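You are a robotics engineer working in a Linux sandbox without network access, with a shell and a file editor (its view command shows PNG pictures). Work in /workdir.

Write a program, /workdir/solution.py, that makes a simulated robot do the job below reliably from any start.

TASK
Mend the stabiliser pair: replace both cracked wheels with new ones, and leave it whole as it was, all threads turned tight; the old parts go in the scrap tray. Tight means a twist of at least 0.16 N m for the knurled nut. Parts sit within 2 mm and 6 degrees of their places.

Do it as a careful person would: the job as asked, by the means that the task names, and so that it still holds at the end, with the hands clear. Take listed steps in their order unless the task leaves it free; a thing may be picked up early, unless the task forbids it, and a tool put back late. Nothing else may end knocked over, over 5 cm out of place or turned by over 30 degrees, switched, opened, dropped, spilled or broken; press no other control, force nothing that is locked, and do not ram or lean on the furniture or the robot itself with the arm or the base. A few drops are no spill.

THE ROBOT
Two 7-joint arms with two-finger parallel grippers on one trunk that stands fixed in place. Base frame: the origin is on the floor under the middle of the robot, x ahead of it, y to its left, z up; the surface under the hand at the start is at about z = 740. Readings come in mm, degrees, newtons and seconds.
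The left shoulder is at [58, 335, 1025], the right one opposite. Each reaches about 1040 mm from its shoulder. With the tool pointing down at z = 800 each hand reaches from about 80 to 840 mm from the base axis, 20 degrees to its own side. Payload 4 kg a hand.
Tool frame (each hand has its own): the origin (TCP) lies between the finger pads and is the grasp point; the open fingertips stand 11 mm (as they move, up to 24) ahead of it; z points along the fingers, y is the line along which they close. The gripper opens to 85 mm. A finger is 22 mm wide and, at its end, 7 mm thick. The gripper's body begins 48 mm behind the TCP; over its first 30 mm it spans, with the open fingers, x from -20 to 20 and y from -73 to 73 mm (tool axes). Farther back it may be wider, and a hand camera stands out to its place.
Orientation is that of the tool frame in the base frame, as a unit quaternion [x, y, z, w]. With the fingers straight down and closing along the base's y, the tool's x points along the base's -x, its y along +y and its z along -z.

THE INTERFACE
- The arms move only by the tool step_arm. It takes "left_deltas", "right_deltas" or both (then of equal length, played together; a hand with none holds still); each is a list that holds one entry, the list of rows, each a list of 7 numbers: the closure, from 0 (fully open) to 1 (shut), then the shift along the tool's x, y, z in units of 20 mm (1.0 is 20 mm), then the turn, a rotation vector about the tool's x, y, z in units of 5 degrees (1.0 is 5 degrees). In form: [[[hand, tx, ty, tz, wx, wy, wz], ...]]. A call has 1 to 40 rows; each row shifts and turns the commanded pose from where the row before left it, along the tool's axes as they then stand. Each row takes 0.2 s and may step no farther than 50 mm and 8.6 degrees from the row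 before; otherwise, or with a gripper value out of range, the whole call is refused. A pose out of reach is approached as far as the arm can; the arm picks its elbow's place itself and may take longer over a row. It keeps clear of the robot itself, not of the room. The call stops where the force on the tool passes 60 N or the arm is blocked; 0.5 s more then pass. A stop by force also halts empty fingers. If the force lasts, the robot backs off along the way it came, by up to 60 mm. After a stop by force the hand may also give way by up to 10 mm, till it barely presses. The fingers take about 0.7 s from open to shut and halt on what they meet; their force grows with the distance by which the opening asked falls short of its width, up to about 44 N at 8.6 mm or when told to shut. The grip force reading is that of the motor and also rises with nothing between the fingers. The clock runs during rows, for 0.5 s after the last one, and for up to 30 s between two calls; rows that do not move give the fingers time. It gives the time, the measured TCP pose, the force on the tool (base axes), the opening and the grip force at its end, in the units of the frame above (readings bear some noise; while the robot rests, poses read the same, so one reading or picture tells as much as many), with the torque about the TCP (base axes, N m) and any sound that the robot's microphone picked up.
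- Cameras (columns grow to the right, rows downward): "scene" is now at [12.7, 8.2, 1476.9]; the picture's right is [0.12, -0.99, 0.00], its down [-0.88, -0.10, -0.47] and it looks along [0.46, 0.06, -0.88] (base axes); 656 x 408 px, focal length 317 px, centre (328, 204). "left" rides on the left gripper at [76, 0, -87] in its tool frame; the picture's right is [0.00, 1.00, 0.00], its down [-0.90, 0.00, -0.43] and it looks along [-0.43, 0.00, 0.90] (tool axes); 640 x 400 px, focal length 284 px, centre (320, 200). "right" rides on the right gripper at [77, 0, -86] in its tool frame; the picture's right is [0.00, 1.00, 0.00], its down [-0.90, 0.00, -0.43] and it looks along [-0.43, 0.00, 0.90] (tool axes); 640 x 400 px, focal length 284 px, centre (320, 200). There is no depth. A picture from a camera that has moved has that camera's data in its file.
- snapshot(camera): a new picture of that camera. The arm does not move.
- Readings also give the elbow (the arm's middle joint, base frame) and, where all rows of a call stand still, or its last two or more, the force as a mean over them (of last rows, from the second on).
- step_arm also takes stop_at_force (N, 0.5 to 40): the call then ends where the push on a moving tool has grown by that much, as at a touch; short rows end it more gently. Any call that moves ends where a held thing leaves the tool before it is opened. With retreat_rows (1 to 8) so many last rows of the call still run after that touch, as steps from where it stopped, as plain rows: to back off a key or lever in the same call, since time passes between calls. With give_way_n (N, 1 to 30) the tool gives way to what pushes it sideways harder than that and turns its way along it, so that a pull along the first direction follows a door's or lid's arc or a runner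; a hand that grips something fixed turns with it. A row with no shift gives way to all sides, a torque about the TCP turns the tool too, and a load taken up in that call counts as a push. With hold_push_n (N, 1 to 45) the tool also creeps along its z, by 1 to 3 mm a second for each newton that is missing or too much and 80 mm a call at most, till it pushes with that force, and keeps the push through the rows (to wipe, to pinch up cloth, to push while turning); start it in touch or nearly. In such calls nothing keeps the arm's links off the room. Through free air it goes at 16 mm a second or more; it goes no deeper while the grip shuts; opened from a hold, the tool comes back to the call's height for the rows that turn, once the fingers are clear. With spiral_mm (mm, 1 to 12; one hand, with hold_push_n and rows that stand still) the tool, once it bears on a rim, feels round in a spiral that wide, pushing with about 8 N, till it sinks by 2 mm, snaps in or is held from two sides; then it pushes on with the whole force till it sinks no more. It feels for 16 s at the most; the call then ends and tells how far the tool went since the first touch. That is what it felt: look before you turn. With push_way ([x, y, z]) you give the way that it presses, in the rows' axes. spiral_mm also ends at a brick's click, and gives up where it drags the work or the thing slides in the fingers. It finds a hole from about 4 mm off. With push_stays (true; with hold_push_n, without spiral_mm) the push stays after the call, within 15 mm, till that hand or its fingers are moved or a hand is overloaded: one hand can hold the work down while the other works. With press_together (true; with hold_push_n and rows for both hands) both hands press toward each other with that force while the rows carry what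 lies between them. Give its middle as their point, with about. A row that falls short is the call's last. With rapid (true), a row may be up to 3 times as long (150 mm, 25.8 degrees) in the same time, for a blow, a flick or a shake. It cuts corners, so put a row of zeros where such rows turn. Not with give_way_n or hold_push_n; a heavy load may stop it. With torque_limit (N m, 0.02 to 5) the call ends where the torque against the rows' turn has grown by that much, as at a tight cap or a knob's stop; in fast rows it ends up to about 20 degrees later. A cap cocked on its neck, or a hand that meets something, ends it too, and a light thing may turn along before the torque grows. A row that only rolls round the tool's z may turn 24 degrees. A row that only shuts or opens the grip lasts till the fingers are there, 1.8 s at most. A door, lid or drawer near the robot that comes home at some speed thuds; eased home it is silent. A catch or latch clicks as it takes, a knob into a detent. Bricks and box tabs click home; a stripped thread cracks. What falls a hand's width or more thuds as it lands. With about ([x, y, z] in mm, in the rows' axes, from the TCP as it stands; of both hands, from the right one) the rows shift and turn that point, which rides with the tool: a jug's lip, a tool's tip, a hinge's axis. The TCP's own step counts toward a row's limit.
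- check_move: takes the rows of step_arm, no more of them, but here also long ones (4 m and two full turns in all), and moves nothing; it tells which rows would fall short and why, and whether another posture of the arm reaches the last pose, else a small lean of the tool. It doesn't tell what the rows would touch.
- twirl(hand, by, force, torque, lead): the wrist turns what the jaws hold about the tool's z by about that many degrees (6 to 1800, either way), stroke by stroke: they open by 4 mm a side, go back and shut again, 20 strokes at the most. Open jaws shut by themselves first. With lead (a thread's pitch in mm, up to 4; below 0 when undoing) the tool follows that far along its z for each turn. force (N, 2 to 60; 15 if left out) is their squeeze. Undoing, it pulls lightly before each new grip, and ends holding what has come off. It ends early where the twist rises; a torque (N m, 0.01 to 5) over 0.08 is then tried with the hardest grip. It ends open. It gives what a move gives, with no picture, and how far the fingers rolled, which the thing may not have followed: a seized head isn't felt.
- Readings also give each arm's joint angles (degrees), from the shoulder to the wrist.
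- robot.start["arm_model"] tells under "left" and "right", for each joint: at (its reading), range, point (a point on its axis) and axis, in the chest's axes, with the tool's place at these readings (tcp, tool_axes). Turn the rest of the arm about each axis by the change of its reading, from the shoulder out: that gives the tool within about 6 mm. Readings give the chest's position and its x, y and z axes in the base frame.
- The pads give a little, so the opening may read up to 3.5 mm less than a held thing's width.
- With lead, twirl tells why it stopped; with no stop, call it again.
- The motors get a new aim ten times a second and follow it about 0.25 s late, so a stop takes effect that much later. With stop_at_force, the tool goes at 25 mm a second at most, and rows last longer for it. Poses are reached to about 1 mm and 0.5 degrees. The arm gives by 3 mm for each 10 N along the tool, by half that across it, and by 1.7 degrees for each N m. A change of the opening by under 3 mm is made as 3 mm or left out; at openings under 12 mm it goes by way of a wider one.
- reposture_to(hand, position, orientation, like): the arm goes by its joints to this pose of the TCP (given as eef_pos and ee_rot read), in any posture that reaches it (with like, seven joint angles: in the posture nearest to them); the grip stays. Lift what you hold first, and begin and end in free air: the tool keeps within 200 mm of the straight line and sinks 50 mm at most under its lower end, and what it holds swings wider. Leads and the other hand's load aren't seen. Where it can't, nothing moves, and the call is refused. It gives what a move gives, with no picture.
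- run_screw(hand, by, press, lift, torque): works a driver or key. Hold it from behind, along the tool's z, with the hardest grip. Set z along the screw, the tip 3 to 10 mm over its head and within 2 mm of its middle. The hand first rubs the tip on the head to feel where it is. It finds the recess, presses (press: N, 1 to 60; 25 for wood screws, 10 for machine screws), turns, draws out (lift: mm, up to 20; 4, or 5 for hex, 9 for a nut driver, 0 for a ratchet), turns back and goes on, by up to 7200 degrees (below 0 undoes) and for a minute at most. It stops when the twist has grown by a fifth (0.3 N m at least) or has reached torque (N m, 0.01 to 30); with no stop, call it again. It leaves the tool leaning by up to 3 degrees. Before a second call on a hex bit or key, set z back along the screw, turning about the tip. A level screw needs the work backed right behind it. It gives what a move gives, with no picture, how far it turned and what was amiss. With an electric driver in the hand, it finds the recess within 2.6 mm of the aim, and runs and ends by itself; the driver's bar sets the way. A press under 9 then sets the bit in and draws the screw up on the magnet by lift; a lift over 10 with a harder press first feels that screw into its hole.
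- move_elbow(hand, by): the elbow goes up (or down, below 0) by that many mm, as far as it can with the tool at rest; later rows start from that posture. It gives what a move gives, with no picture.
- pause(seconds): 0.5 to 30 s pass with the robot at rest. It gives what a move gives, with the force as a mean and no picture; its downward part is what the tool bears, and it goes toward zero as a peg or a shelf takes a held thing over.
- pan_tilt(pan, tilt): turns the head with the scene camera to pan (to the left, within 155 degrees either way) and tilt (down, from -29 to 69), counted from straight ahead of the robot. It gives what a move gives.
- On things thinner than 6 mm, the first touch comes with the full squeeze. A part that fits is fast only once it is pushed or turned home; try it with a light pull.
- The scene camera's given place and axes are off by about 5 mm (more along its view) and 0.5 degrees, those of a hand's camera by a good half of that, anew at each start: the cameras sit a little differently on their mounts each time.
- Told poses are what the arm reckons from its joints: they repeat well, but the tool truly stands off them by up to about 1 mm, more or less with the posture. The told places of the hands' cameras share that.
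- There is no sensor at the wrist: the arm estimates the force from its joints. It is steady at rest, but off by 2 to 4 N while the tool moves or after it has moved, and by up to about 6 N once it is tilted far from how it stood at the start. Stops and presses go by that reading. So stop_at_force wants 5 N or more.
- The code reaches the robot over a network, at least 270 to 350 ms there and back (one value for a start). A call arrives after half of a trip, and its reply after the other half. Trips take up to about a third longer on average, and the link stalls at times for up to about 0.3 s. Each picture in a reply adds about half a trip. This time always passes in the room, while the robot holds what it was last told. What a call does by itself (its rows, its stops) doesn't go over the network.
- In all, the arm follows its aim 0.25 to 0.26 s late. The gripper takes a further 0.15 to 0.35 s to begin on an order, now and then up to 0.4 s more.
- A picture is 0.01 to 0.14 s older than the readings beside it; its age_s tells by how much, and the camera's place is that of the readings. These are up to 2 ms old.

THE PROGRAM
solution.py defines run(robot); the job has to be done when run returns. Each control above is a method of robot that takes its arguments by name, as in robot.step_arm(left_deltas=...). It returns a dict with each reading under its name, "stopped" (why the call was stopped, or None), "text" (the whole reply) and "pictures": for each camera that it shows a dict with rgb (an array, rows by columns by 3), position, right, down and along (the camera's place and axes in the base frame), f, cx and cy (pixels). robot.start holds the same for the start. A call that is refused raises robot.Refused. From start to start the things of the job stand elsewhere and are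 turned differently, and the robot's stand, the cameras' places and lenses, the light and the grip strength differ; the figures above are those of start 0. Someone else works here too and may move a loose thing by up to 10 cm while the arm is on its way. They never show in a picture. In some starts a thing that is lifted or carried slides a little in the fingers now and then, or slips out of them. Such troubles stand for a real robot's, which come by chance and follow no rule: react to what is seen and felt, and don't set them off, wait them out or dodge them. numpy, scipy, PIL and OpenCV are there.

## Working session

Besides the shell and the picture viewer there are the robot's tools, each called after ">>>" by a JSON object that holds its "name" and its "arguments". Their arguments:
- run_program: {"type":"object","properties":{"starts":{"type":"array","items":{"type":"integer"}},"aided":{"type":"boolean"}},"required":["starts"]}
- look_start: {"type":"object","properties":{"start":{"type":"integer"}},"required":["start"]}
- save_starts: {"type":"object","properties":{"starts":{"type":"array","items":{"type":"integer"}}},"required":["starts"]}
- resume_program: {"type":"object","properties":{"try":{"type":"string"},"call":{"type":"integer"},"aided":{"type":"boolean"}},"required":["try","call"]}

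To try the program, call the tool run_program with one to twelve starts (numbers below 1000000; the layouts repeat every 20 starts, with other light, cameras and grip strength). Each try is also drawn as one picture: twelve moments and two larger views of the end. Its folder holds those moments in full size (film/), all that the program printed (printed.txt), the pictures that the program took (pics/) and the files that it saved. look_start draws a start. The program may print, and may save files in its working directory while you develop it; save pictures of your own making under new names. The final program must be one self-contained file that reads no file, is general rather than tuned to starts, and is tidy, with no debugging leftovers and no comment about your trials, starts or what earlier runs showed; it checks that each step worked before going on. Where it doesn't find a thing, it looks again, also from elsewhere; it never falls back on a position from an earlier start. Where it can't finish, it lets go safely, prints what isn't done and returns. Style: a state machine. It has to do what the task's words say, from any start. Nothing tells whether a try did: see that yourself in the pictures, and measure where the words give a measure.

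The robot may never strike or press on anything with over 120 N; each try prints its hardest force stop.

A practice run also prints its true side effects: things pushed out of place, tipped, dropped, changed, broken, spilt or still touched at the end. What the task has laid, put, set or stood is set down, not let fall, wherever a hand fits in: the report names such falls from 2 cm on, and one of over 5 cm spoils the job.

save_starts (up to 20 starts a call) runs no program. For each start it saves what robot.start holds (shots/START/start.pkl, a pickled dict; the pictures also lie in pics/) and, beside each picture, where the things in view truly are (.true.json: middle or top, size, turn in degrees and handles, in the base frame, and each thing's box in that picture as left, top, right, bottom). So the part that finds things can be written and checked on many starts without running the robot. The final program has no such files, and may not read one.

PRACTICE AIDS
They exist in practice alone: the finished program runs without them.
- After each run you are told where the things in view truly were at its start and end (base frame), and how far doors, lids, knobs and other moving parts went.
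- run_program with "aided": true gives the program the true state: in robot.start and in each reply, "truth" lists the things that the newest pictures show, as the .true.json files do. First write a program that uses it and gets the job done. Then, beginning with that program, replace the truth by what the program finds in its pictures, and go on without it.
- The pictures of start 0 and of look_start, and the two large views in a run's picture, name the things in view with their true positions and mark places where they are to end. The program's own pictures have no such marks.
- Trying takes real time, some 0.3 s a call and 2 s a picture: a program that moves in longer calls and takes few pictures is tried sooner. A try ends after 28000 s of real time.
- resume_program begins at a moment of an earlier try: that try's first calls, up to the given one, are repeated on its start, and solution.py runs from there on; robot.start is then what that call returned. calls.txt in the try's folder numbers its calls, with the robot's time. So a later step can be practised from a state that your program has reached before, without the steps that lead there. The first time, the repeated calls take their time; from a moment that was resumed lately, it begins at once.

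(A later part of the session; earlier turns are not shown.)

View /workdir/w/a.png

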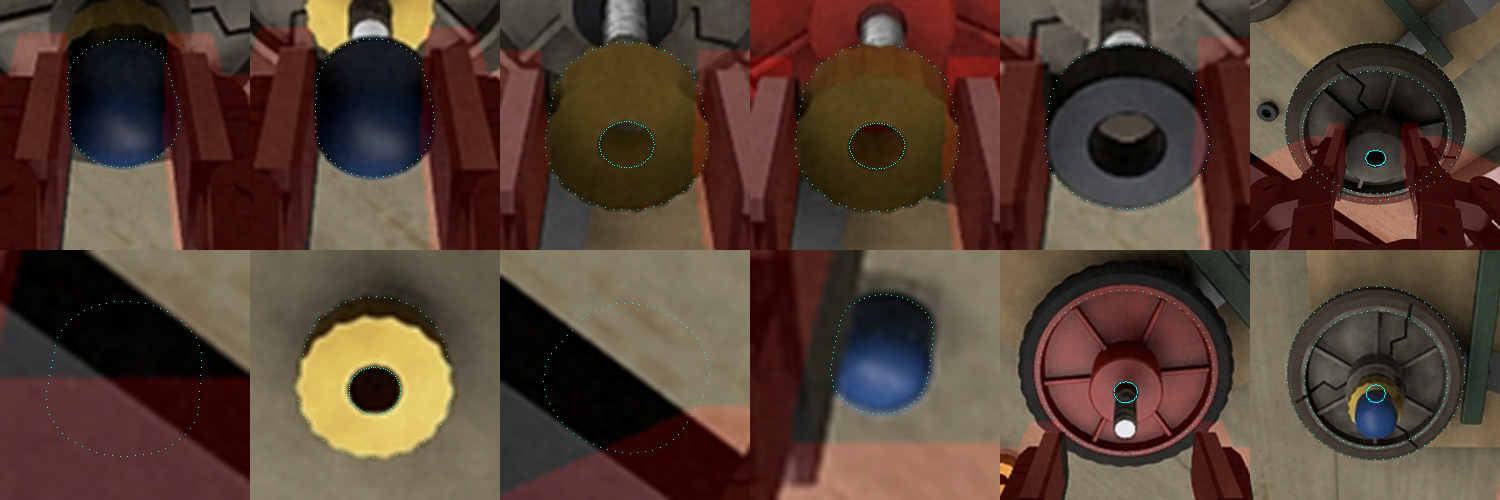

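```bash
cd /workdir && ls . src w runs && cat src/a_parts.py src/b_vision.py
```

```text
.:
pics
runs
shots
solution.py
src
start0
w

runs:
002_start0
003_start0
004_start0
005_start0
006_start0
007_start0
008_start0

src:
a_parts.py
b_vision.py

w:
a.png
b.png
base.py
e1.py
e2.py
e3.py
e4.py
e5.py
e6.py
e7.py
lay.py
lib.py
mk.py
sc0.png
sc1.png
t1.py
t2.py
t3.py
t4.py
v0.py
"""Mend the stabiliser pair: swap both cracked wheels for new ones.

Each axle is stripped (cap, nut, collar, wheel) and the pair is built up again in the
leaflet's order. Things are found with the cameras, and each step is checked by sight
or by touch. Lengths are in mm, angles in degrees, forces in N and twists in N m.
"""
from collections import Counter
from dataclasses import dataclass
from functools import cached_property

import cv2
import numpy as np
from scipy.optimize import least_squares
from scipy.spatial.transform import Rotation

UP = np.array([0.0, 0.0, 1.0])


# ---------------------------------------------------------------- geometry

def turn_about(axis, degrees):
    return Rotation.from_euler(axis, degrees, degrees=True).as_matrix()


def from_rotvec(degrees):
    return Rotation.from_rotvec(degrees, degrees=True).as_matrix()


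def to_rotvec(matrix):
    return Rotation.from_matrix(matrix).as_rotvec(degrees=True)


def at_height(place, z):
    return np.array([place[0], place[1], z], float)


def gap(a, b):
    """Level distance between two places."""
    return float(np.hypot(a[0] - b[0], a[1] - b[1]))


def heading(vector):
    return float(np.degrees(np.arctan2(vector[1], vector[0])))


def rings(*profile):
    """Points on a turned shape, given as (radius, height) pairs."""
    a = np.radians(np.arange(0, 360, 6))
    return np.vstack([np.column_stack([r * np.cos(a), r * np.sin(a), np.full(a.size, float(z))])
                      for r, z in profile])


def lattice(xs, ys, zs):
    return np.array([[x, y, z] for x in xs for y in ys for z in zs], float)


@dataclass
class Pose:
    """Where a thing is: the middle of its underside, and its axes."""
    origin: np.ndarray
    axes: np.ndarray

    @classmethod
    def upright(cls, origin, yaw=0.0):
        return cls(np.array(origin, float), turn_about("z", yaw))

    @property
    def axis(self):
        return self.axes[:, 2]

    @property
    def tilt(self):
        return float(np.degrees(np.arccos(np.clip(self.axis[2], -1, 1))))

    def place(self, points):
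        return np.asarray(points, float) @ self.axes.T + self.origin

    def local(self, points):
        return (np.asarray(points, float) - self.origin) @ self.axes


# ---------------------------------------------------------------- the product

@dataclass(frozen=True, eq=False)
class Kind:
    name: str
    radius: float
    height: float
    width: float      # across the faces that are gripped
    seat: float       # underside above the table when it is fitted
    grip: float       # TCP above the underside in a straight grip
    contours: tuple   # (tint that is higher inside, points whose outline is the contour)


CAP = Kind("end cap", 11, 19, 22, 99, 26, (
    ("blue", rings((10.8, 0), (10.8, 12.7), (10, 15.1), (8.3, 16.8), (5.4, 18.2), (1, 19))),))
NUT = Kind("knurled nut", 15, 12, 29.8, 86, 25.2, (
    ("brass", rings((14.6, 0), (14.6, 12))), ("dark", rings((4.9, 12)))))
COLLAR = Kind("axle collar", 13, 10, 26, 76, 25.4, (
    ("black", rings((13, 0), (13, 10))),))
NEW_WHEEL = Kind("new wheel", 57.5, 40, 36, 36, 47, (
    ("red", rings((45, 24))), ("dark", rings((5.5, 40)))))
OLD_WHEEL = Kind("cracked wheel", 57.5, 40, 36, 36, 47, (
    ("any", rings((56.5, 4), (56.5, 20))), ("any", rings((45, 24))), ("dark", rings((5.5, 40)))))

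TABLE_GUESS = 740.0
AXLE_SPACING = 170.0
AXLE_TOP = 110.0           # above the table, as are the next two
STACK_TOP = CAP.seat + CAP.height
THREAD_START = 95.0        # underside of a nut that rests on the thread
PITCH = 1.5
TYRE_HEIGHT = 24.0
TRAY_HALF = np.array([150.0, 85.0])
TRAY_RIM, TRAY_FLOOR = 36.0, 4.0
TRAY_CONTOURS = (("grey", lattice((-150, 150), (-85, 85), (0, TRAY_RIM))),)
# Board, cross bar and brackets: x range, y range and top, from midway between the axles.
FRAME_BOXES = ((-47, 165, -151, 151, 21), (58, 78, -135, 135, 36),
               (76, 165, -101, -69, 75), (76, 165, 69, 101, 75))


# ---------------------------------------------------------------- seeing

class View:
    """A picture and its camera; `fix` is a shift and a turn that correct the camera's mount."""

    def __init__(self, picture, fix=(0, 0, 0, 0, 0, 0), blockers=()):
        self.rgb = picture["rgb"]
        self.focal = picture["f"]
        self.centre = np.array([picture["cx"], picture["cy"]]) - 0.5
        self.told_place = np.array(picture["position"], float)
        self.told_axes = from_rotvec(to_rotvec(
            np.column_stack([picture["right"], picture["down"], picture["along"]])))
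        self.blockers = blockers
        self.correct(fix)

    def correct(self, fix):
        self.place = self.told_place + self.told_axes @ np.asarray(fix[:3], float)
        self.axes = self.told_axes @ from_rotvec(np.asarray(fix[3:], float))

    def project(self, points):
        q = (np.asarray(points, float) - self.place) @ self.axes
        return q[..., :2] / np.maximum(q[..., 2:], 1.0) * self.focal + self.centre

    @cached_property
    def clear(self):
        """1 where the picture shows the room, 0 at its border and on the hand itself."""
        mask = np.zeros(self.rgb.shape[:2], np.float32)
        mask[3:-3, 3:-3] = 1
        for points in self.blockers:
            cv2.fillConvexPoly(mask, cv2.convexHull(self.project(points).astype(np.int32)), 0)
        return mask

    @cached_property
    def tints(self):
        """Logarithmic colour measures, which hardly change with the brightness."""
        smooth = cv2.GaussianBlur(self.rgb.astype(np.float32), (0, 0), 0.7)
        r, g, b = np.moveaxis(np.log(smooth + 8), 2, 0)
        peak = np.maximum(np.maximum(r, g), b)
        return {"blue": b - r, "brass": g - b, "red": r - g, "dark": -peak, "any": g,
                "grey": 2 * (b - r), "black": -peak - 1.2 * np.clip(g - b, 0, 0.4)}

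    @staticmethod
    def sample(image, pixels):
        pixels = np.atleast_3d(pixels).astype(np.float32)
        return cv2.remap(image, pixels[..., 0], pixels[..., 1], cv2.INTER_LINEAR)

    def sees(self, points):
        return self.sample(self.clear, self.project(points).reshape(1, -1, 2))[0] > 0.99

    def plan(self, tint, grid):
        """A tint at a grid of points, and which of these points are in view."""
        pixels = self.project(grid)
        return self.sample(self.tints[tint], pixels), self.sample(self.clear, pixels) > 0.99


def level_grid(centre, span, step):
    offsets = np.arange(-span, span + step / 2, step)
    dx, dy = np.meshgrid(offsets, offsets, indexing="ij")
    return np.stack([dx, dy, np.zeros_like(dx)], -1) + centre


def peaks(score, grid, floor, apart):
    """Grid points at the local maxima of a score, the best first."""
    top = (score >= cv2.dilate(score, np.ones((apart, apart), np.uint8))) & (score > floor)
    found = []
    for k in np.argsort(-score[top])[:12]:
        point = grid[top][k]
        if all(gap(point, other) > apart / 2 * gap(grid[0, 0], grid[0, 1]) for other in found):
            found.append(point)
    return found


def colour_spots(view, kind, centre, span):
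    """Places on the level of `centre` where a patch of the part's size and colour stands out."""
    tint, points = kind.contours[0]
    grid = level_grid(centre, span, np.hypot(points[:, 0], points[:, 1]).max() / 6)
    image, seen = view.plan(tint, grid)

    def mean(size, least):
        disc = cv2.getStructuringElement(cv2.MORPH_ELLIPSE, (size, size)).astype(np.float32)
        disc /= disc.sum()
        share = cv2.filter2D(seen.astype(np.float32), -1, disc)
        total = cv2.filter2D(image * seen, -1, disc)
        return np.where(share > least, total / np.maximum(share, least), np.nan)

    outside = mean(5, 0.5)
    around = np.array([np.roll(outside, (round(11 * np.cos(a)), round(11 * np.sin(a))), (0, 1))
                       for a in np.radians(np.arange(0, 360, 45))])
    enough = np.isfinite(around).sum(0) >= 5
    rival = np.sort(np.nan_to_num(around, nan=-99), 0)[-3]
    score = np.nan_to_num(np.where(enough, mean(11, 0.7) - rival, 0))
    return peaks(score.astype(np.float32), grid, 0.5 if tint == "red" else 0.22, 11)


def round_spots(view, kind, centre, span):
    """Places on the level of `centre` that are ringed by edges out to the part's radius."""
    step = 2.0
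    grid = level_grid(centre, span + kind.radius, step)
    image, seen = view.plan("any", grid)
    seen = cv2.erode(seen.astype(np.uint8), np.ones((5, 5), np.uint8))
    slope = cv2.Sobel(image, cv2.CV_32F, 0, 1) + 1j * cv2.Sobel(image, cv2.CV_32F, 1, 0)
    way = seen * slope ** 2 / (np.abs(slope) ** 2 + 0.1)
    offset = level_grid(np.zeros(3), 62, step) @ np.array([1, 1j, 0])
    band = (np.abs(offset) > 0.68 * kind.radius) & (np.abs(offset) < 1.05 * kind.radius)
    ring = band * np.exp(2j * np.angle(offset)) / band.sum()
    score = sum(cv2.filter2D(part(way).astype(np.float32), -1, part(ring).astype(np.float32))
                for part in (np.real, np.imag))
    return peaks(score, grid, 0.16, 41)


def spots(view, kind, centre, span):
    return (round_spots if kind is OLD_WHEEL else colour_spots)(view, kind, centre, span)


def outline(view, pose, points, count=64):
    """Evenly spread points of a convex shape's outline, and their outward normals in the picture."""
    pixels = view.project(pose.place(points))
    hull = cv2.convexHull(pixels.astype(np.float32), returnPoints=False).ravel()
    hull = np.append(hull, hull[0])
    sides = np.diff(pixels[hull], axis=0)
    lengths = np.linalg.norm(sides, axis=1) + 1e-9
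    starts = np.cumsum(lengths) - lengths
    run = np.arange(count) * lengths.sum() / count
    k = np.searchsorted(starts, run, side="right") - 1
    share = ((run - starts[k]) / lengths[k])[:, None]
    normals = sides[k, ::-1] * [1, -1] / lengths[k, None]
    normals *= np.sign(np.sum((pixels[hull[k]] - pixels.mean(0)) * normals, 1))[:, None]
    return points[hull[k]] * (1 - share) + points[hull[k + 1]] * share, normals


def trace(view, tint, pose, points, reach):
    """Seek the picture's edge along each normal of an outline, up to `reach` pixels off."""
    points, normals = outline(view, pose, points)
    seen = view.sees(pose.place(points))
    pixels = view.project(pose.place(points))
    steps = np.arange(-reach - 1, reach + 1.01, 0.5)
    profile = view.sample(view.tints[tint], pixels[:, None] + normals[:, None] * steps[:, None])
    fall = (profile[:, :-4] + profile[:, 1:-3] - profile[:, 3:-1] - profile[:, 4:]) / 2
    if tint == "any":
        fall = np.abs(fall)
    k = np.clip(fall.argmax(1), 1, fall.shape[1] - 2)
    before, best, after = (fall[np.arange(k.size), k + d] for d in (-1, 0, 1))
    nudge = np.clip(0.5 * (before - after) / np.minimum(before - 2 * best + after, -1e-6), -1, 1)
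    edges = pixels + normals * (steps[k + 2] + 0.5 * nudge)[:, None]
    weights = np.clip(best / 0.12 - 0.3, 0, 1)
    return view, points[seen], normals[seen], edges[seen], weights[seen]


def fit(views, contours, start, slack, reaches=(7, 4, 2, 2)):
    """Fit a pose to the edges in some views.

    `slack` is how far it may be off: level, in height, in tilt and in yaw.
    Returns the pose and the share of its outlines that lies on edges.
    """
    scale = np.array(slack, float)[[0, 0, 1, 2, 2, 3]]
    pivot = np.array([0, 0, contours[0][1][:, 2].mean()])

    def posed(x):
        axes = from_rotvec(x[3:] * scale[3:]) @ start.axes
        return Pose(start.place(pivot) + x[:3] * scale[:3] - axes @ pivot, axes)

    def misses(x):
        pose = posed(x)
        return np.concatenate([np.sum((view.project(pose.place(points)) - edges) * normals, 1)
                               for view, points, normals, edges, _ in traces])

    x = np.zeros(6)
    for reach in reaches:
        traces = [trace(view, tint, posed(x), points, reach) for view in views for tint, points in contours]
        weights = np.concatenate([t[4] for t in traces])
        if weights.size < 20:
            return start, 0.0
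        x = least_squares(lambda x: np.append(misses(x) * weights, x), x,
                          loss="cauchy", f_scale=0.3 + reach / 6, max_nfev=15).x
    return posed(x), float(np.mean((np.abs(misses(x)) < 1.1) * weights))


def wood_map(view, grid, sample_points):
    """Where a grid shows bare table, judged by the colour at points that mostly lie on it."""
    bare = view.plan("any", grid)[1]
    for tint, margin in (("red", 0.07), ("brass", 0.085), ("any", 0.75)):
        wood = np.median(view.plan(tint, sample_points)[0])
        bare &= np.abs(cv2.medianBlur(view.plan(tint, grid)[0], 3) - wood) < margin
    return bare


def find_tray(view, centre, sample_points):
    """The tray's pose: a grey oblong with table round it. None if there is none."""
    step = 5.0
    grid = level_grid(centre + UP * TRAY_RIM / 2, 700, step)
    image, seen = view.plan("grey", grid)
    wood = np.median(view.plan("grey", sample_points)[0])
    grey = (np.clip((image - wood) / 0.3, 0, 1) * seen).astype(np.float32)
    offsets = level_grid(np.zeros(3), 210, step)
    best, start = 0.5, None
    for yaw in range(-90, 90, 4):
        beyond = (np.abs(offsets @ turn_about("z", yaw))[..., :2] - TRAY_HALF).max(-1)
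        inside, band = beyond < 0, (beyond > 8) & (beyond < 35)
        score = cv2.filter2D(grey, -1, (inside / inside.sum() - band / band.sum()).astype(np.float32))
        if score.max() > best:
            best = score.max()
            start = Pose.upright(at_height(grid[score == best][0], centre[2]), yaw)
    if start is None:
        return None
    pose, quality = fit([view], TRAY_CONTOURS, start, (10, 0, 0, 4), (4, 3, 2))
    return pose if quality > 0.45 else None


def finger_tips(opening):
    """How far the fingertips stand ahead of the TCP at an opening."""
    return np.sqrt(57.5 ** 2 - (opening / 2 - 5.5) ** 2) - 33.1


def hand_blockers(opening):
    """Convex pieces, in the tool frame, that cover the hand in its own camera's picture."""
    tip, inner = finger_tips(opening), opening / 2 - 0.5
    pad = lattice((-13, 13), (inner, inner + 9), (tip + 1, tip - 40))
    links = np.vstack([lattice((-15, 15), (inner + 2, inner + 17), (tip - 18, tip - 40)),
                       lattice((-21, 21), (inner + 2, inner + 34), (-30,)),
                       lattice((-21, 21), (10, inner + 40), (-60,))])
    palm = lattice((-30, 25), (-60, 60), (-44, -70))
    return [palm] + [piece * [1, side, 1] for piece in (pad, links) for side in (1, -1)]
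```

```bash
cd /workdir && cat w/base.py w/lib.py w/t4.py w/mk.py; cat w/e7.py
```

```text
import numpy as np, cv2, pickle, os, builtins
from scipy.spatial.transform import Rotation as Rot
DOWN = np.diag([-1.0, 1.0, -1.0])
_log=open('log.txt','w')
def print(*a): builtins.print(*a,file=_log,flush=True)
def Rz(d): return Rot.from_euler('z', d, degrees=True).as_matrix()
def Ry(d): return Rot.from_euler('y', d, degrees=True).as_matrix()
def Rx(d): return Rot.from_euler('x', d, degrees=True).as_matrix()
def r1(v): return [round(float(x),1) for x in v]
class H:
    def __init__(s, robot, side):
        s.r=robot; s.side=side; s.last=robot.start; s.c=1-robot.start[side+'_grip_width']/85.1; s.c=min(1,max(0,s.c))
        if robot.start[side+'_gripper_force']>20: s.c=1
        s.sync()
    def sync(s): s.cp=s.p; s.cR=s.R
    @property
    def p(s): return np.array(s.last[s.side+'_eef_pos'],float)
    @property
    def R(s): return Rot.from_quat(s.last[s.side+'_ee_rot']).as_matrix()
    @property
    def F(s): return np.array(s.last[s.side+'_wrist_force'],float)
    @property
    def w(s): return s.last[s.side+'_grip_width']
    @property
    def q7(s): return s.last[s.side+'_joint angles'][6]
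    def show(s,tag=''):
        l=s.last; d=s.side
        print(tag,'t',l['time_s'],'p',l[d+'_eef_pos'],'e',r1(s.p-s.cp),r1(Rot.from_matrix(s.R@s.cR.T).as_rotvec(degrees=True)),'F',l[d+'_wrist_force'],'Tz',l[d+'_torque'][2],'w',l[d+'_grip_width'],'q7',l[d+'_joint angles'][6],[x[:170] for x in l['text'].split('\n') if not x.startswith(('left','right','chest','head','time_s','truth'))] or '')
    def rows(s,p,R,c,step=40,ang=8):
        p0=s.cp; R0=s.cR
        rv=Rot.from_matrix(R0.T@R).as_rotvec(degrees=True)
        n=int(max(1,np.ceil(np.linalg.norm(p-p0)/step),np.ceil(np.linalg.norm(rv)/ang)))
        out=[]; Rc=R0
        for i in range(n):
            d=Rc.T@((p-p0)/n)
            out.append([c,*(d/20),*(rv/n/5)])
            Rc=Rc@Rot.from_rotvec(rv/n,degrees=True).as_matrix()
        return [[float(v) for v in r] for r in out]
    def step(s,rows,**k):
        s.last=s.r.step_arm(**{s.side+'_deltas':[rows]},**k); s.c=rows[-1][0]
        p0=s.cp; R0=s.cR
        for r in rows:
            s.cp=s.cp+s.cR@np.array(r[1:4])*20; s.cR=s.cR@Rot.from_rotvec(np.array(r[4:7])*5,degrees=True).as_matrix()
        st=s.last['stopped']
        if st:
            d=s.cp-p0
            if "row's line" in st and np.linalg.norm(d)>0.1 and np.allclose(R0,s.cR,atol=1e-3):
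                d/=np.linalg.norm(d); s.cp=p0+d*((s.p-p0)@d)
            else: s.sync()
        elif 'hold_push_n' in k: s.cp=s.p
        return s.last
    def go(s,p=None,R=None,c=None,step=40,ang=8,hold=0,**k):
        p=s.cp if p is None else np.array(p,float); R=s.cR if R is None else R; c=s.c if c is None else c
        rows=s.rows(p,R,c,step,ang)+[[c,0,0,0,0,0,0]]*hold
        while rows:
            s.step(rows[:40],**k); rows=rows[40:]
            if s.last['stopped']: break
        return s.last
    def roll(s,deg,rate=24,dz=0,**k):
        n=int(np.ceil(abs(deg)/rate)); return s.step([[s.c,0,0,dz/n/20,0,0,deg/n/5]]*n,**k)
    def grip(s,w,n=1):
        c=float(np.clip(1-w/85.0,0,1)); return s.step([[c,0,0,0,0,0,0]]*n)
    def snap(s,name=None,cam=None):
        r=s.r.snapshot(camera=cam or s.side); pic=r['pictures'][cam or s.side]; s.tr=r
        if name:
            pickle.dump((pic,{k:v for k,v in r.items() if k!='pictures'}),open(name+'.pkl','wb'))
            cv2.imwrite(name+'.png',pic['rgb'][:,:,::-1])
        return pic
def truth(rep,name):
    t=rep['truth']; t=t['things'] if isinstance(t,dict) else t
    return [x for x in t if x['name']==name and 'centre' in x]
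def tr(rep,name,near):
    t=truth(rep,name)
    if t:
        x=min(t,key=lambda x:np.linalg.norm(np.array(x['centre'][:2])-near[:2])); print('   TRUTH',name,x['centre'],x['yaw'],x['tilt'])
import pickle,json,glob,time,sys
exec(open('/workdir/src/a_parts.py').read()+open('/workdir/src/b_vision.py').read())
np.set_printoptions(suppress=True,precision=2,linewidth=200)
_s0=pickle.load(open('/workdir/shots/0/start.pkl','rb'))
def load(f,side='right',fix=(-0.5,4.39,-4.42,0.08,0.11,0.04),w=85):
    pic,rep=pickle.load(open(f,'rb'))
    t0=Pose(np.array(_s0[side+'_eef_pos']),Rotation.from_quat(_s0[side+'_ee_rot']).as_matrix()); c0=View(_s0['pictures'][side]); c=View(pic)
    R=c.axes@c0.axes.T@t0.axes; tool=Pose(c.place-R@t0.local(c0.place),R)
    v=View(pic,fix,[tool.place(b) for b in hand_blockers(w)]); v.tool=tool; v.rep=rep
    return v
def tile(v,contours,pose,half=None,size=250,label=''):
    px=v.project(pose.place(contours[0][1])); c=px.mean(0).astype(int); half=half or int(np.abs(px-c).max()*1.35)+4; s=size/(2*half)
    rgb=v.rgb.astype(np.float32); rgb[...,0]+=40*(1-v.clear)
    im=cv2.resize(cv2.getRectSubPix(rgb,(2*half,2*half),tuple(map(float,c))),(size,size),interpolation=cv2.INTER_CUBIC).clip(0,255).astype(np.uint8)
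    for k,pts in contours:
        for u in v.project(pose.place(outline(v,pose,pts)[0])): cv2.circle(im,tuple(np.round((u-c+half)*s-.5).astype(int)),1,(0,255,255),-1) if size>400 else cv2.circle(im,tuple(np.round((u-c+half)*s-.5).astype(int)),0,(0,255,255))
    cv2.putText(im,label,(2,12),0,0.4,(255,255,0)); return im
def sheet(tiles,cols,out='/workdir/w/a.png'):
    tiles=list(tiles)+[np.zeros_like(tiles[0])]*(-len(tiles)%cols)
    cv2.imwrite(out,np.vstack([np.hstack(tiles[i:i+cols]) for i in range(0,len(tiles),cols)])[...,::-1])
exec(open('w/lib.py').read())
def ring_fit(name,files,x,model,tint):
    vs=[load(f) for f in files]; x=np.array(x,float)
    for reach in (6,4,2,2,2):
        P=Pose.upright([x[0],x[1],0]); obs=[trace(v,tint,P,model(x),reach) for v in vs]
        def res(x): return np.concatenate([((v.project(model(x)+[x[0],x[1],0])@n.T).max(0)-(e*n).sum(1))*w for v,_,n,e,w in obs])
        r=least_squares(res,x,loss='cauchy',f_scale=0.5); x=r.x
    print(name,x,np.median(abs(r.fun)))
d='runs/007_start0/'
red=[d+'collar_on.pkl',d+'collar_above.pkl',d+'nut_above.pkl',d+'nut_in.pkl']
ring_fit('rim',red,[394,-34,45,800],lambda x:rings((x[2],x[3])),'red')
old=[f'runs/005_start0/cal{a}{i}.pkl' for a in 'AB' for i in range(4)]
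ring_fit('oldrim',old,[394,-34,45,800],lambda x:rings((x[2],x[3])),'any')
ring_fit('oldrim in',old,[394,-34,41.5,800],lambda x:rings((x[2],x[3])),'any')
ring_fit('oldtyre',old,[394,-34,57,780,796],lambda x:rings((x[2],x[3]),(x[2],x[4])),'any')
T=[]
for f,k in [('005_start0/cap_grip',CAP),('005_start0/cap_held',CAP),('006_start0/nut_held',NUT),('007_start0/nut_above',NUT),('006_start0/collar_held',COLLAR),('006_start0/old_held',OLD_WHEEL)]:
    v=load('runs/'+f+'.pkl',w=k.width); s=Pose.upright(v.tool.origin-UP*k.grip); t=time.time()
    p,q=fit([v],k.contours,s,(3,3,5,0)); print(f,v.tool.local(p.origin),round(p.tilt,1),round(q,2),round(time.time()-t,2)); T.append(tile(v,k.contours,p))
for f,k,c in [('007_start0/collar820',COLLAR,[260,30,745]),('007_start0/nut820',NUT,[260,-40,746]),('007_start0/nut820',COLLAR,[260,-40,746]),('006_start0/collar_on',CAP,[300,-40,749]),('007_start0/collar_on',NEW_WHEEL,[395,-35,800]),('005_start0/calA1',OLD_WHEEL,[395,-35,800])]:
    v=load('runs/'+f+'.pkl',w=85 if 'cal' in f else 48); t=time.time()
    for j,s in enumerate(spots(v,k,np.array(c,float),200)):
        z=k.contours[0][1][:,2].mean() if k is not OLD_WHEEL else 24
        p,q=fit([v],k.contours,Pose.upright(s-UP*z),(5,0,0,0)); print(f,k.name,s,p.origin,round(q,2),round(time.time()-t,2))
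        if j==0: T.append(tile(v,k.contours,p))
sheet(T,6)
import sys,glob
from PIL import Image, ImageDraw
# mk.py dir scale cols [crop=l,t,r,b] names...
d=sys.argv[1]; s=float(sys.argv[2]); c=int(sys.argv[3]); ns=sys.argv[4:]; crop=None
if d=='last': d=sorted(glob.glob('/workdir/runs/*'))[-1]
if ns[0].startswith('crop='): crop=[int(v) for v in ns[0][5:].split(',')]; ns=ns[1:]
ims=[Image.open(f'{d}/{n}' + ('' if n.endswith(('.png','.jpg')) else '.png')).convert('RGB') for n in ns]
if crop: ims=[i.crop(crop) for i in ims]
W,H=int(ims[0].width*s),int(ims[0].height*s)
im=Image.new('RGB',(W*c,H*((len(ns)+c-1)//c)))
for i,(n,x) in enumerate(zip(ns,ims)):
    x=x.resize((W,H),Image.LANCZOS); ImageDraw.Draw(x).text((3,3),n,fill=(255,255,0)); im.paste(x,(W*(i%c),H*(i//c)))
im.save('/workdir/w/a.png')
def run(robot):
    L=H(robot,'left'); R=H(robot,'right')
    A=np.array([395,-35,0.])
    R.roll(25,rate=8); R.show('pre')
    for i in range(22):
        R.step([[1,0,0,0,0,0,0.8]]+[[1,0,0,0,0,0,0]]*3); R.show('turn%d'%(29+4*i)); R.snap(); tr(R.tr,'knurled nut',A)
    R.grip(42); R.snap(); tr(R.tr,'knurled nut',A)
```

View /workdir/start0/pics/000_scene.png

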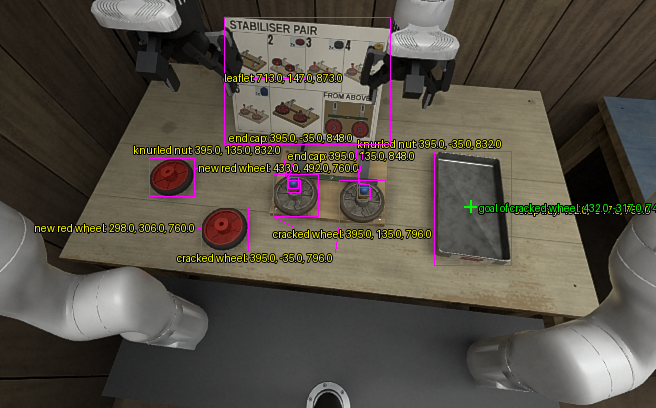

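```bash
cd /workdir && cat shots/0/pics/000_scene.true.json | head -c 5000; ls runs/008_start0 runs/007_start0; cat runs/008_start0/log.txt | cut -c1-260 | tail -60
```

```text
{"time_s": 0.0, "things": [{"name": "new red wheel", "centre": [298.0, 306.0, 760.0], "size": [115.0, 115.0, 40.0], "yaw": -97.0, "tilt": 0, "foot_top_z": [740.0, 780.0], "box": [201, 207, 248, 251]}, {"name": "axle collar", "centre": [395.0, 135.0, 821.0], "size": [26.0, 26.0, 10.0], "yaw": -90.0, "tilt": 0, "foot_top_z": [816.0, 826.0]}, {"name": "new red wheel", "centre": [433.0, 492.0, 760.0], "size": [115.0, 115.0, 40.0], "yaw": -118.0, "tilt": 0, "foot_top_z": [740.0, 780.0], "box": [149, 158, 194, 196]}, {"name": "axle collar", "centre": [395.0, -35.0, 821.0], "size": [26.0, 26.0, 10.0], "yaw": -90.0, "tilt": 0, "foot_top_z": [816.0, 826.0]}, {"name": "knurled nut", "centre": [395.0, 135.0, 832.0], "size": [30.0, 30.0, 12.0], "yaw": -90.0, "tilt": 0, "foot_top_z": [826.0, 838.0], "box": [287, 180, 300, 192]}, {"name": "end cap", "centre": [395.0, 135.0, 848.0], "size": [22.0, 22.0, 19.0], "yaw": -90.0, "tilt": 0, "foot_top_z": [839.0, 858.0], "box": [288, 177, 298, 188]}, {"name": "knurled nut", "centre": [395.0, -35.0, 832.0], "size": [30.0, 30.0, 12.0], "yaw": -90.0, "tilt": 0, "foot_top_z": [826.0, 838.0], "box": [357, 187, 370, 199]}, {"name": "end cap", "centre": [395.0, -35.0, 848.0], "size": [22.0, 22.0, 19.0], "yaw": -90.0, "tilt": 0, "foot_top_z": [839.0, 858.0], "box": [359, 184, 369, 195]}, {"name": "cracked wheel", "centre": [395.0, 135.0, 796.0], "size": [115.0, 115.0, 40.0], "yaw": -90.0, "tilt": 0, "foot_top_z": [776.0, 816.0], "box": [273, 174, 318, 216]}, {"name": "cracked wheel", "centre": [395.0, -35.0, 796.0], "size": [115.0, 115.0, 40.0], "yaw": -90.0, "tilt": 0, "foot_top_z":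 [776.0, 816.0], "box": [339, 180, 385, 223]}, {"name": "scrap tray", "top": [432.0, -317.0, 744.0], "size": [164.0, 294.0], "yaw": -93.0}, {"name": "scrap tray", "centre": [432.0, -317.0, 758.0], "size": [170.0, 300.0, 36.0], "yaw": -93.0, "tilt": 0, "foot_top_z": [740.0, 776.0], "box": [434, 151, 511, 265]}, {"name": "leaflet", "centre": [713.0, 147.0, 873.0], "size": [420.0, 193.0, 265.0], "yaw": -90.0, "tilt": 0, "foot_top_z": [740.0, 1005.0], "box": [224, 17, 390, 144]}]}runs/007_start0:
calls.txt
collar820.pkl
collar820.png
collar_above.pkl
collar_above.png
collar_in.pkl
collar_in.png
collar_on.pkl
collar_on.png
collar_pre.pkl
collar_pre.png
film
film.png
log.txt
new830.pkl
new830.png
new900.pkl
new900.png
new_above.pkl
new_above.png
new_held.pkl
new_held.png
new_in.pkl
new_in.png
new_on.pkl
new_on.png
new_pre.pkl
new_pre.png
nut820.pkl
nut820.png
nut_above.pkl
nut_above.png
nut_in.pkl
nut_in.png
nut_pre.pkl
nut_pre.png
pics
printed.txt
solution.py

runs/008_start0:
calls.txt
film
film.png
log.txt
pics
printed.txt
solution.py
pre t 433.2 p [394.1, -34.3, 869.0] e [0.5, 1.1, -0.1] [0.1, 0.1, 0.3] F [4.7, 2.6, 2.2] Tz 0.36 w 9.7 q7 153.7 ['stops so far: 1, the hardest at 77 N']
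turn29 t 434.8 p [394.1, -34.4, 869.0] e [0.5, 1.0, -0.1] [0.1, 0.0, 0.3] F [4.4, 2.0, 1.5] Tz 0.35 w 9.2 q7 150.2 ['stops so far: 1, the hardest at 77 N']
   TRUTH knurled nut [394.0, -81.0, 805.0] 150.0 178
turn33 t 436.9 p [394.3, -34.4, 869.0] e [0.7, 1.0, -0.1] [0.1, 0.1, 0.6] F [4.7, 2.4, 0.4] Tz 0.49 w 9.2 q7 146.8 ['stops so far: 1, the hardest at 77 N']
   TRUTH knurled nut [394.0, -81.0, 805.0] 150.0 178
turn37 t 438.9 p [394.4, -34.7, 869.0] e [0.8, 0.7, -0.1] [0.2, 0.1, 0.4] F [4.2, 3.6, 0.4] Tz 0.33 w 9.7 q7 142.7 ['stops so far: 1, the hardest at 77 N']
   TRUTH knurled nut [394.0, -81.0, 805.0] 150.0 178
turn41 t 440.9 p [394.2, -35.1, 869.1] e [0.6, 0.3, 0.0] [0.3, 0.0, 0.4] F [5.1, 2.4, 1.6] Tz 0.32 w 9.7 q7 138.9 ['stops so far: 1, the hardest at 77 N']
   TRUTH knurled nut [394.0, -81.0, 805.0] 150.0 178
turn45 t 443.0 p [394.2, -35.3, 869.0] e [0.6, 0.1, -0.1] [0.1, 0.1, 0.1] F [4.7, 1.1, 2.3] Tz 0.44 w 9.7 q7 134.7 ['stops so far: 1, the hardest at 77 N']
   TRUTH knurled nut [394.0, -81.0, 805.0] 150.0 178
turn49 t 445.0 p [394.1, -35.5, 869.0] e [0.5, -0.1, -0.1] [0.1, -0.1, 0.1] F [4.1, 1.0, 2.4] Tz 0.27 w 9.7 q7 130.6 ['stops so far: 1, the hardest at 77 N']
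   TRUTH knurled nut [394.0, -81.0, 805.0] 150.0 178
turn53 t 447.0 p [394.2, -35.8, 869.1] e [0.6, -0.4, 0.0] [0.1, 0.1, 0.2] F [3.8, 2.0, 2.2] Tz 0.29 w 9.7 q7 127.0 ['stops so far: 1, the hardest at 77 N']
   TRUTH knurled nut [394.0, -81.0, 805.0] 150.0 178
turn57 t 449.1 p [394.1, -36.0, 869.1] e [0.5, -0.6, 0.0] [0.1, 0.1, -0.1] F [5.0, 2.0, 2.3] Tz 0.39 w 9.2 q7 122.7 ['stops so far: 1, the hardest at 77 N']
   TRUTH knurled nut [394.0, -81.0, 805.0] 150.0 178
turn61 t 451.1 p [394.0, -36.1, 869.1] e [0.4, -0.7, 0.0] [-0.1, 0.0, 0.3] F [2.9, 1.1, 2.1] Tz 0.3 w 9.2 q7 119.2 ['stops so far: 1, the hardest at 77 N']
   TRUTH knurled nut [394.0, -81.0, 805.0] 150.0 178
turn65 t 453.2 p [393.9, -36.2, 869.1] e [0.3, -0.8, 0.0] [-0.2, 0.2, 0.6] F [2.4, 0.4, 2.9] Tz 0.45 w 9.2 q7 115.6 ['stops so far: 1, the hardest at 77 N']
   TRUTH knurled nut [394.0, -81.0, 805.0] 150.0 178
turn69 t 455.2 p [393.6, -36.3, 868.8] e [0.0, -0.9, -0.3] [0.1, 0.1, 0.5] F [3.7, -0.5, 2.9] Tz 0.47 w 9.7 q7 111.7 ['stops so far: 1, the hardest at 77 N']
   TRUTH knurled nut [394.0, -81.0, 805.0] 150.0 178
turn73 t 457.3 p [393.7, -36.1, 868.8] e [0.1, -0.7, -0.3] [-0.3, 0.1, 0.4] F [3.8, -0.1, 2.3] Tz 0.41 w 9.7 q7 107.5 ['stops so far: 1, the hardest at 77 N']
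   TRUTH knurled nut [394.0, -81.0, 805.0] 150.0 178
turn77 t 459.3 p [393.4, -36.2, 868.7] e [-0.2, -0.8, -0.4] [-0.2, 0.0, 0.2] F [4.0, -1.3, 3.3] Tz 0.23 w 9.7 q7 103.5 ['stops so far: 1, the hardest at 77 N']
   TRUTH knurled nut [394.0, -81.0, 805.0] 150.0 178
turn81 t 461.4 p [393.5, -36.1, 868.7] e [-0.1, -0.7, -0.4] [-0.4, 0.3, -0.0] F [2.3, -1.2, 2.8] Tz 0.24 w 9.7 q7 99.8 ['stops so far: 1, the hardest at 77 N']
   TRUTH knurled nut [394.0, -81.0, 805.0] 150.0 178
turn85 t 463.4 p [393.4, -36.2, 868.7] e [-0.2, -0.8, -0.4] [-0.3, 0.0, -0.1] F [2.3, 0.0, 3.1] Tz 0.28 w 9.7 q7 95.4 ['stops so far: 1, the hardest at 77 N']
   TRUTH knurled nut [394.0, -81.0, 805.0] 150.0 178
turn89 t 465.5 p [393.2, -36.1, 868.7] e [-0.4, -0.7, -0.4] [-0.4, -0.1, 0.2] F [2.6, -1.6, 2.7] Tz 0.31 w 9.2 q7 91.7 ['stops so far: 1, the hardest at 77 N']
   TRUTH knurled nut [394.0, -81.0, 805.0] 150.0 178
turn93 t 467.6 p [393.1, -36.2, 868.7] e [-0.5, -0.8, -0.4] [-0.1, 0.0, 0.5] F [3.4, -0.9, 3.6] Tz 0.44 w 9.2 q7 88.3 ['stops so far: 1, the hardest at 77 N']
   TRUTH knurled nut [394.0, -81.0, 805.0] 150.0 178
turn97 t 469.7 p [393.2, -36.1, 868.6] e [-0.4, -0.7, -0.5] [-0.2, -0.1, 0.3] F [0.4, 0.9, 4.1] Tz 0.34 w 9.7 q7 84.4 ['stops so far: 1, the hardest at 77 N']
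   TRUTH knurled nut [394.0, -81.0, 805.0] 150.0 178
turn101 t 471.8 p [393.0, -36.3, 868.6] e [-0.6, -0.9, -0.5] [-0.3, -0.0, 0.3] F [0.4, 0.3, 3.4] Tz 0.32 w 9.7 q7 80.3 ['stops so far: 1, the hardest at 77 N']
   TRUTH knurled nut [394.0, -81.0, 805.0] 150.0 178
turn105 t 473.9 p [392.7, -36.3, 868.6] e [-0.9, -0.9, -0.5] [-0.1, 0.0, 0.4] F [0.5, 0.1, 3.6] Tz 0.3 w 9.7 q7 76.6 ['stops so far: 1, the hardest at 77 N']
   TRUTH knurled nut [394.0, -81.0, 805.0] 150.0 178
turn109 t 475.9 p [392.6, -36.1, 868.6] e [-1.0, -0.7, -0.5] [-0.2, 0.2, 0.3] F [1.0, 0.3, 2.9] Tz 0.36 w 9.7 q7 72.9 ['stops so far: 1, the hardest at 77 N']
   TRUTH knurled nut [394.0, -81.0, 805.0] 150.0 178
turn113 t 478.0 p [392.3, -36.1, 868.7] e [-1.3, -0.7, -0.4] [0.0, 0.1, 0.3] F [0.3, -0.7, 2.6] Tz 0.25 w 9.7 q7 68.9 ['stops so far: 1, the hardest at 77 N']
   TRUTH knurled nut [394.0, -81.0, 805.0] 150.0 178
   TRUTH knurled nut [394.0, -81.0, 805.0] 150.0 178
```

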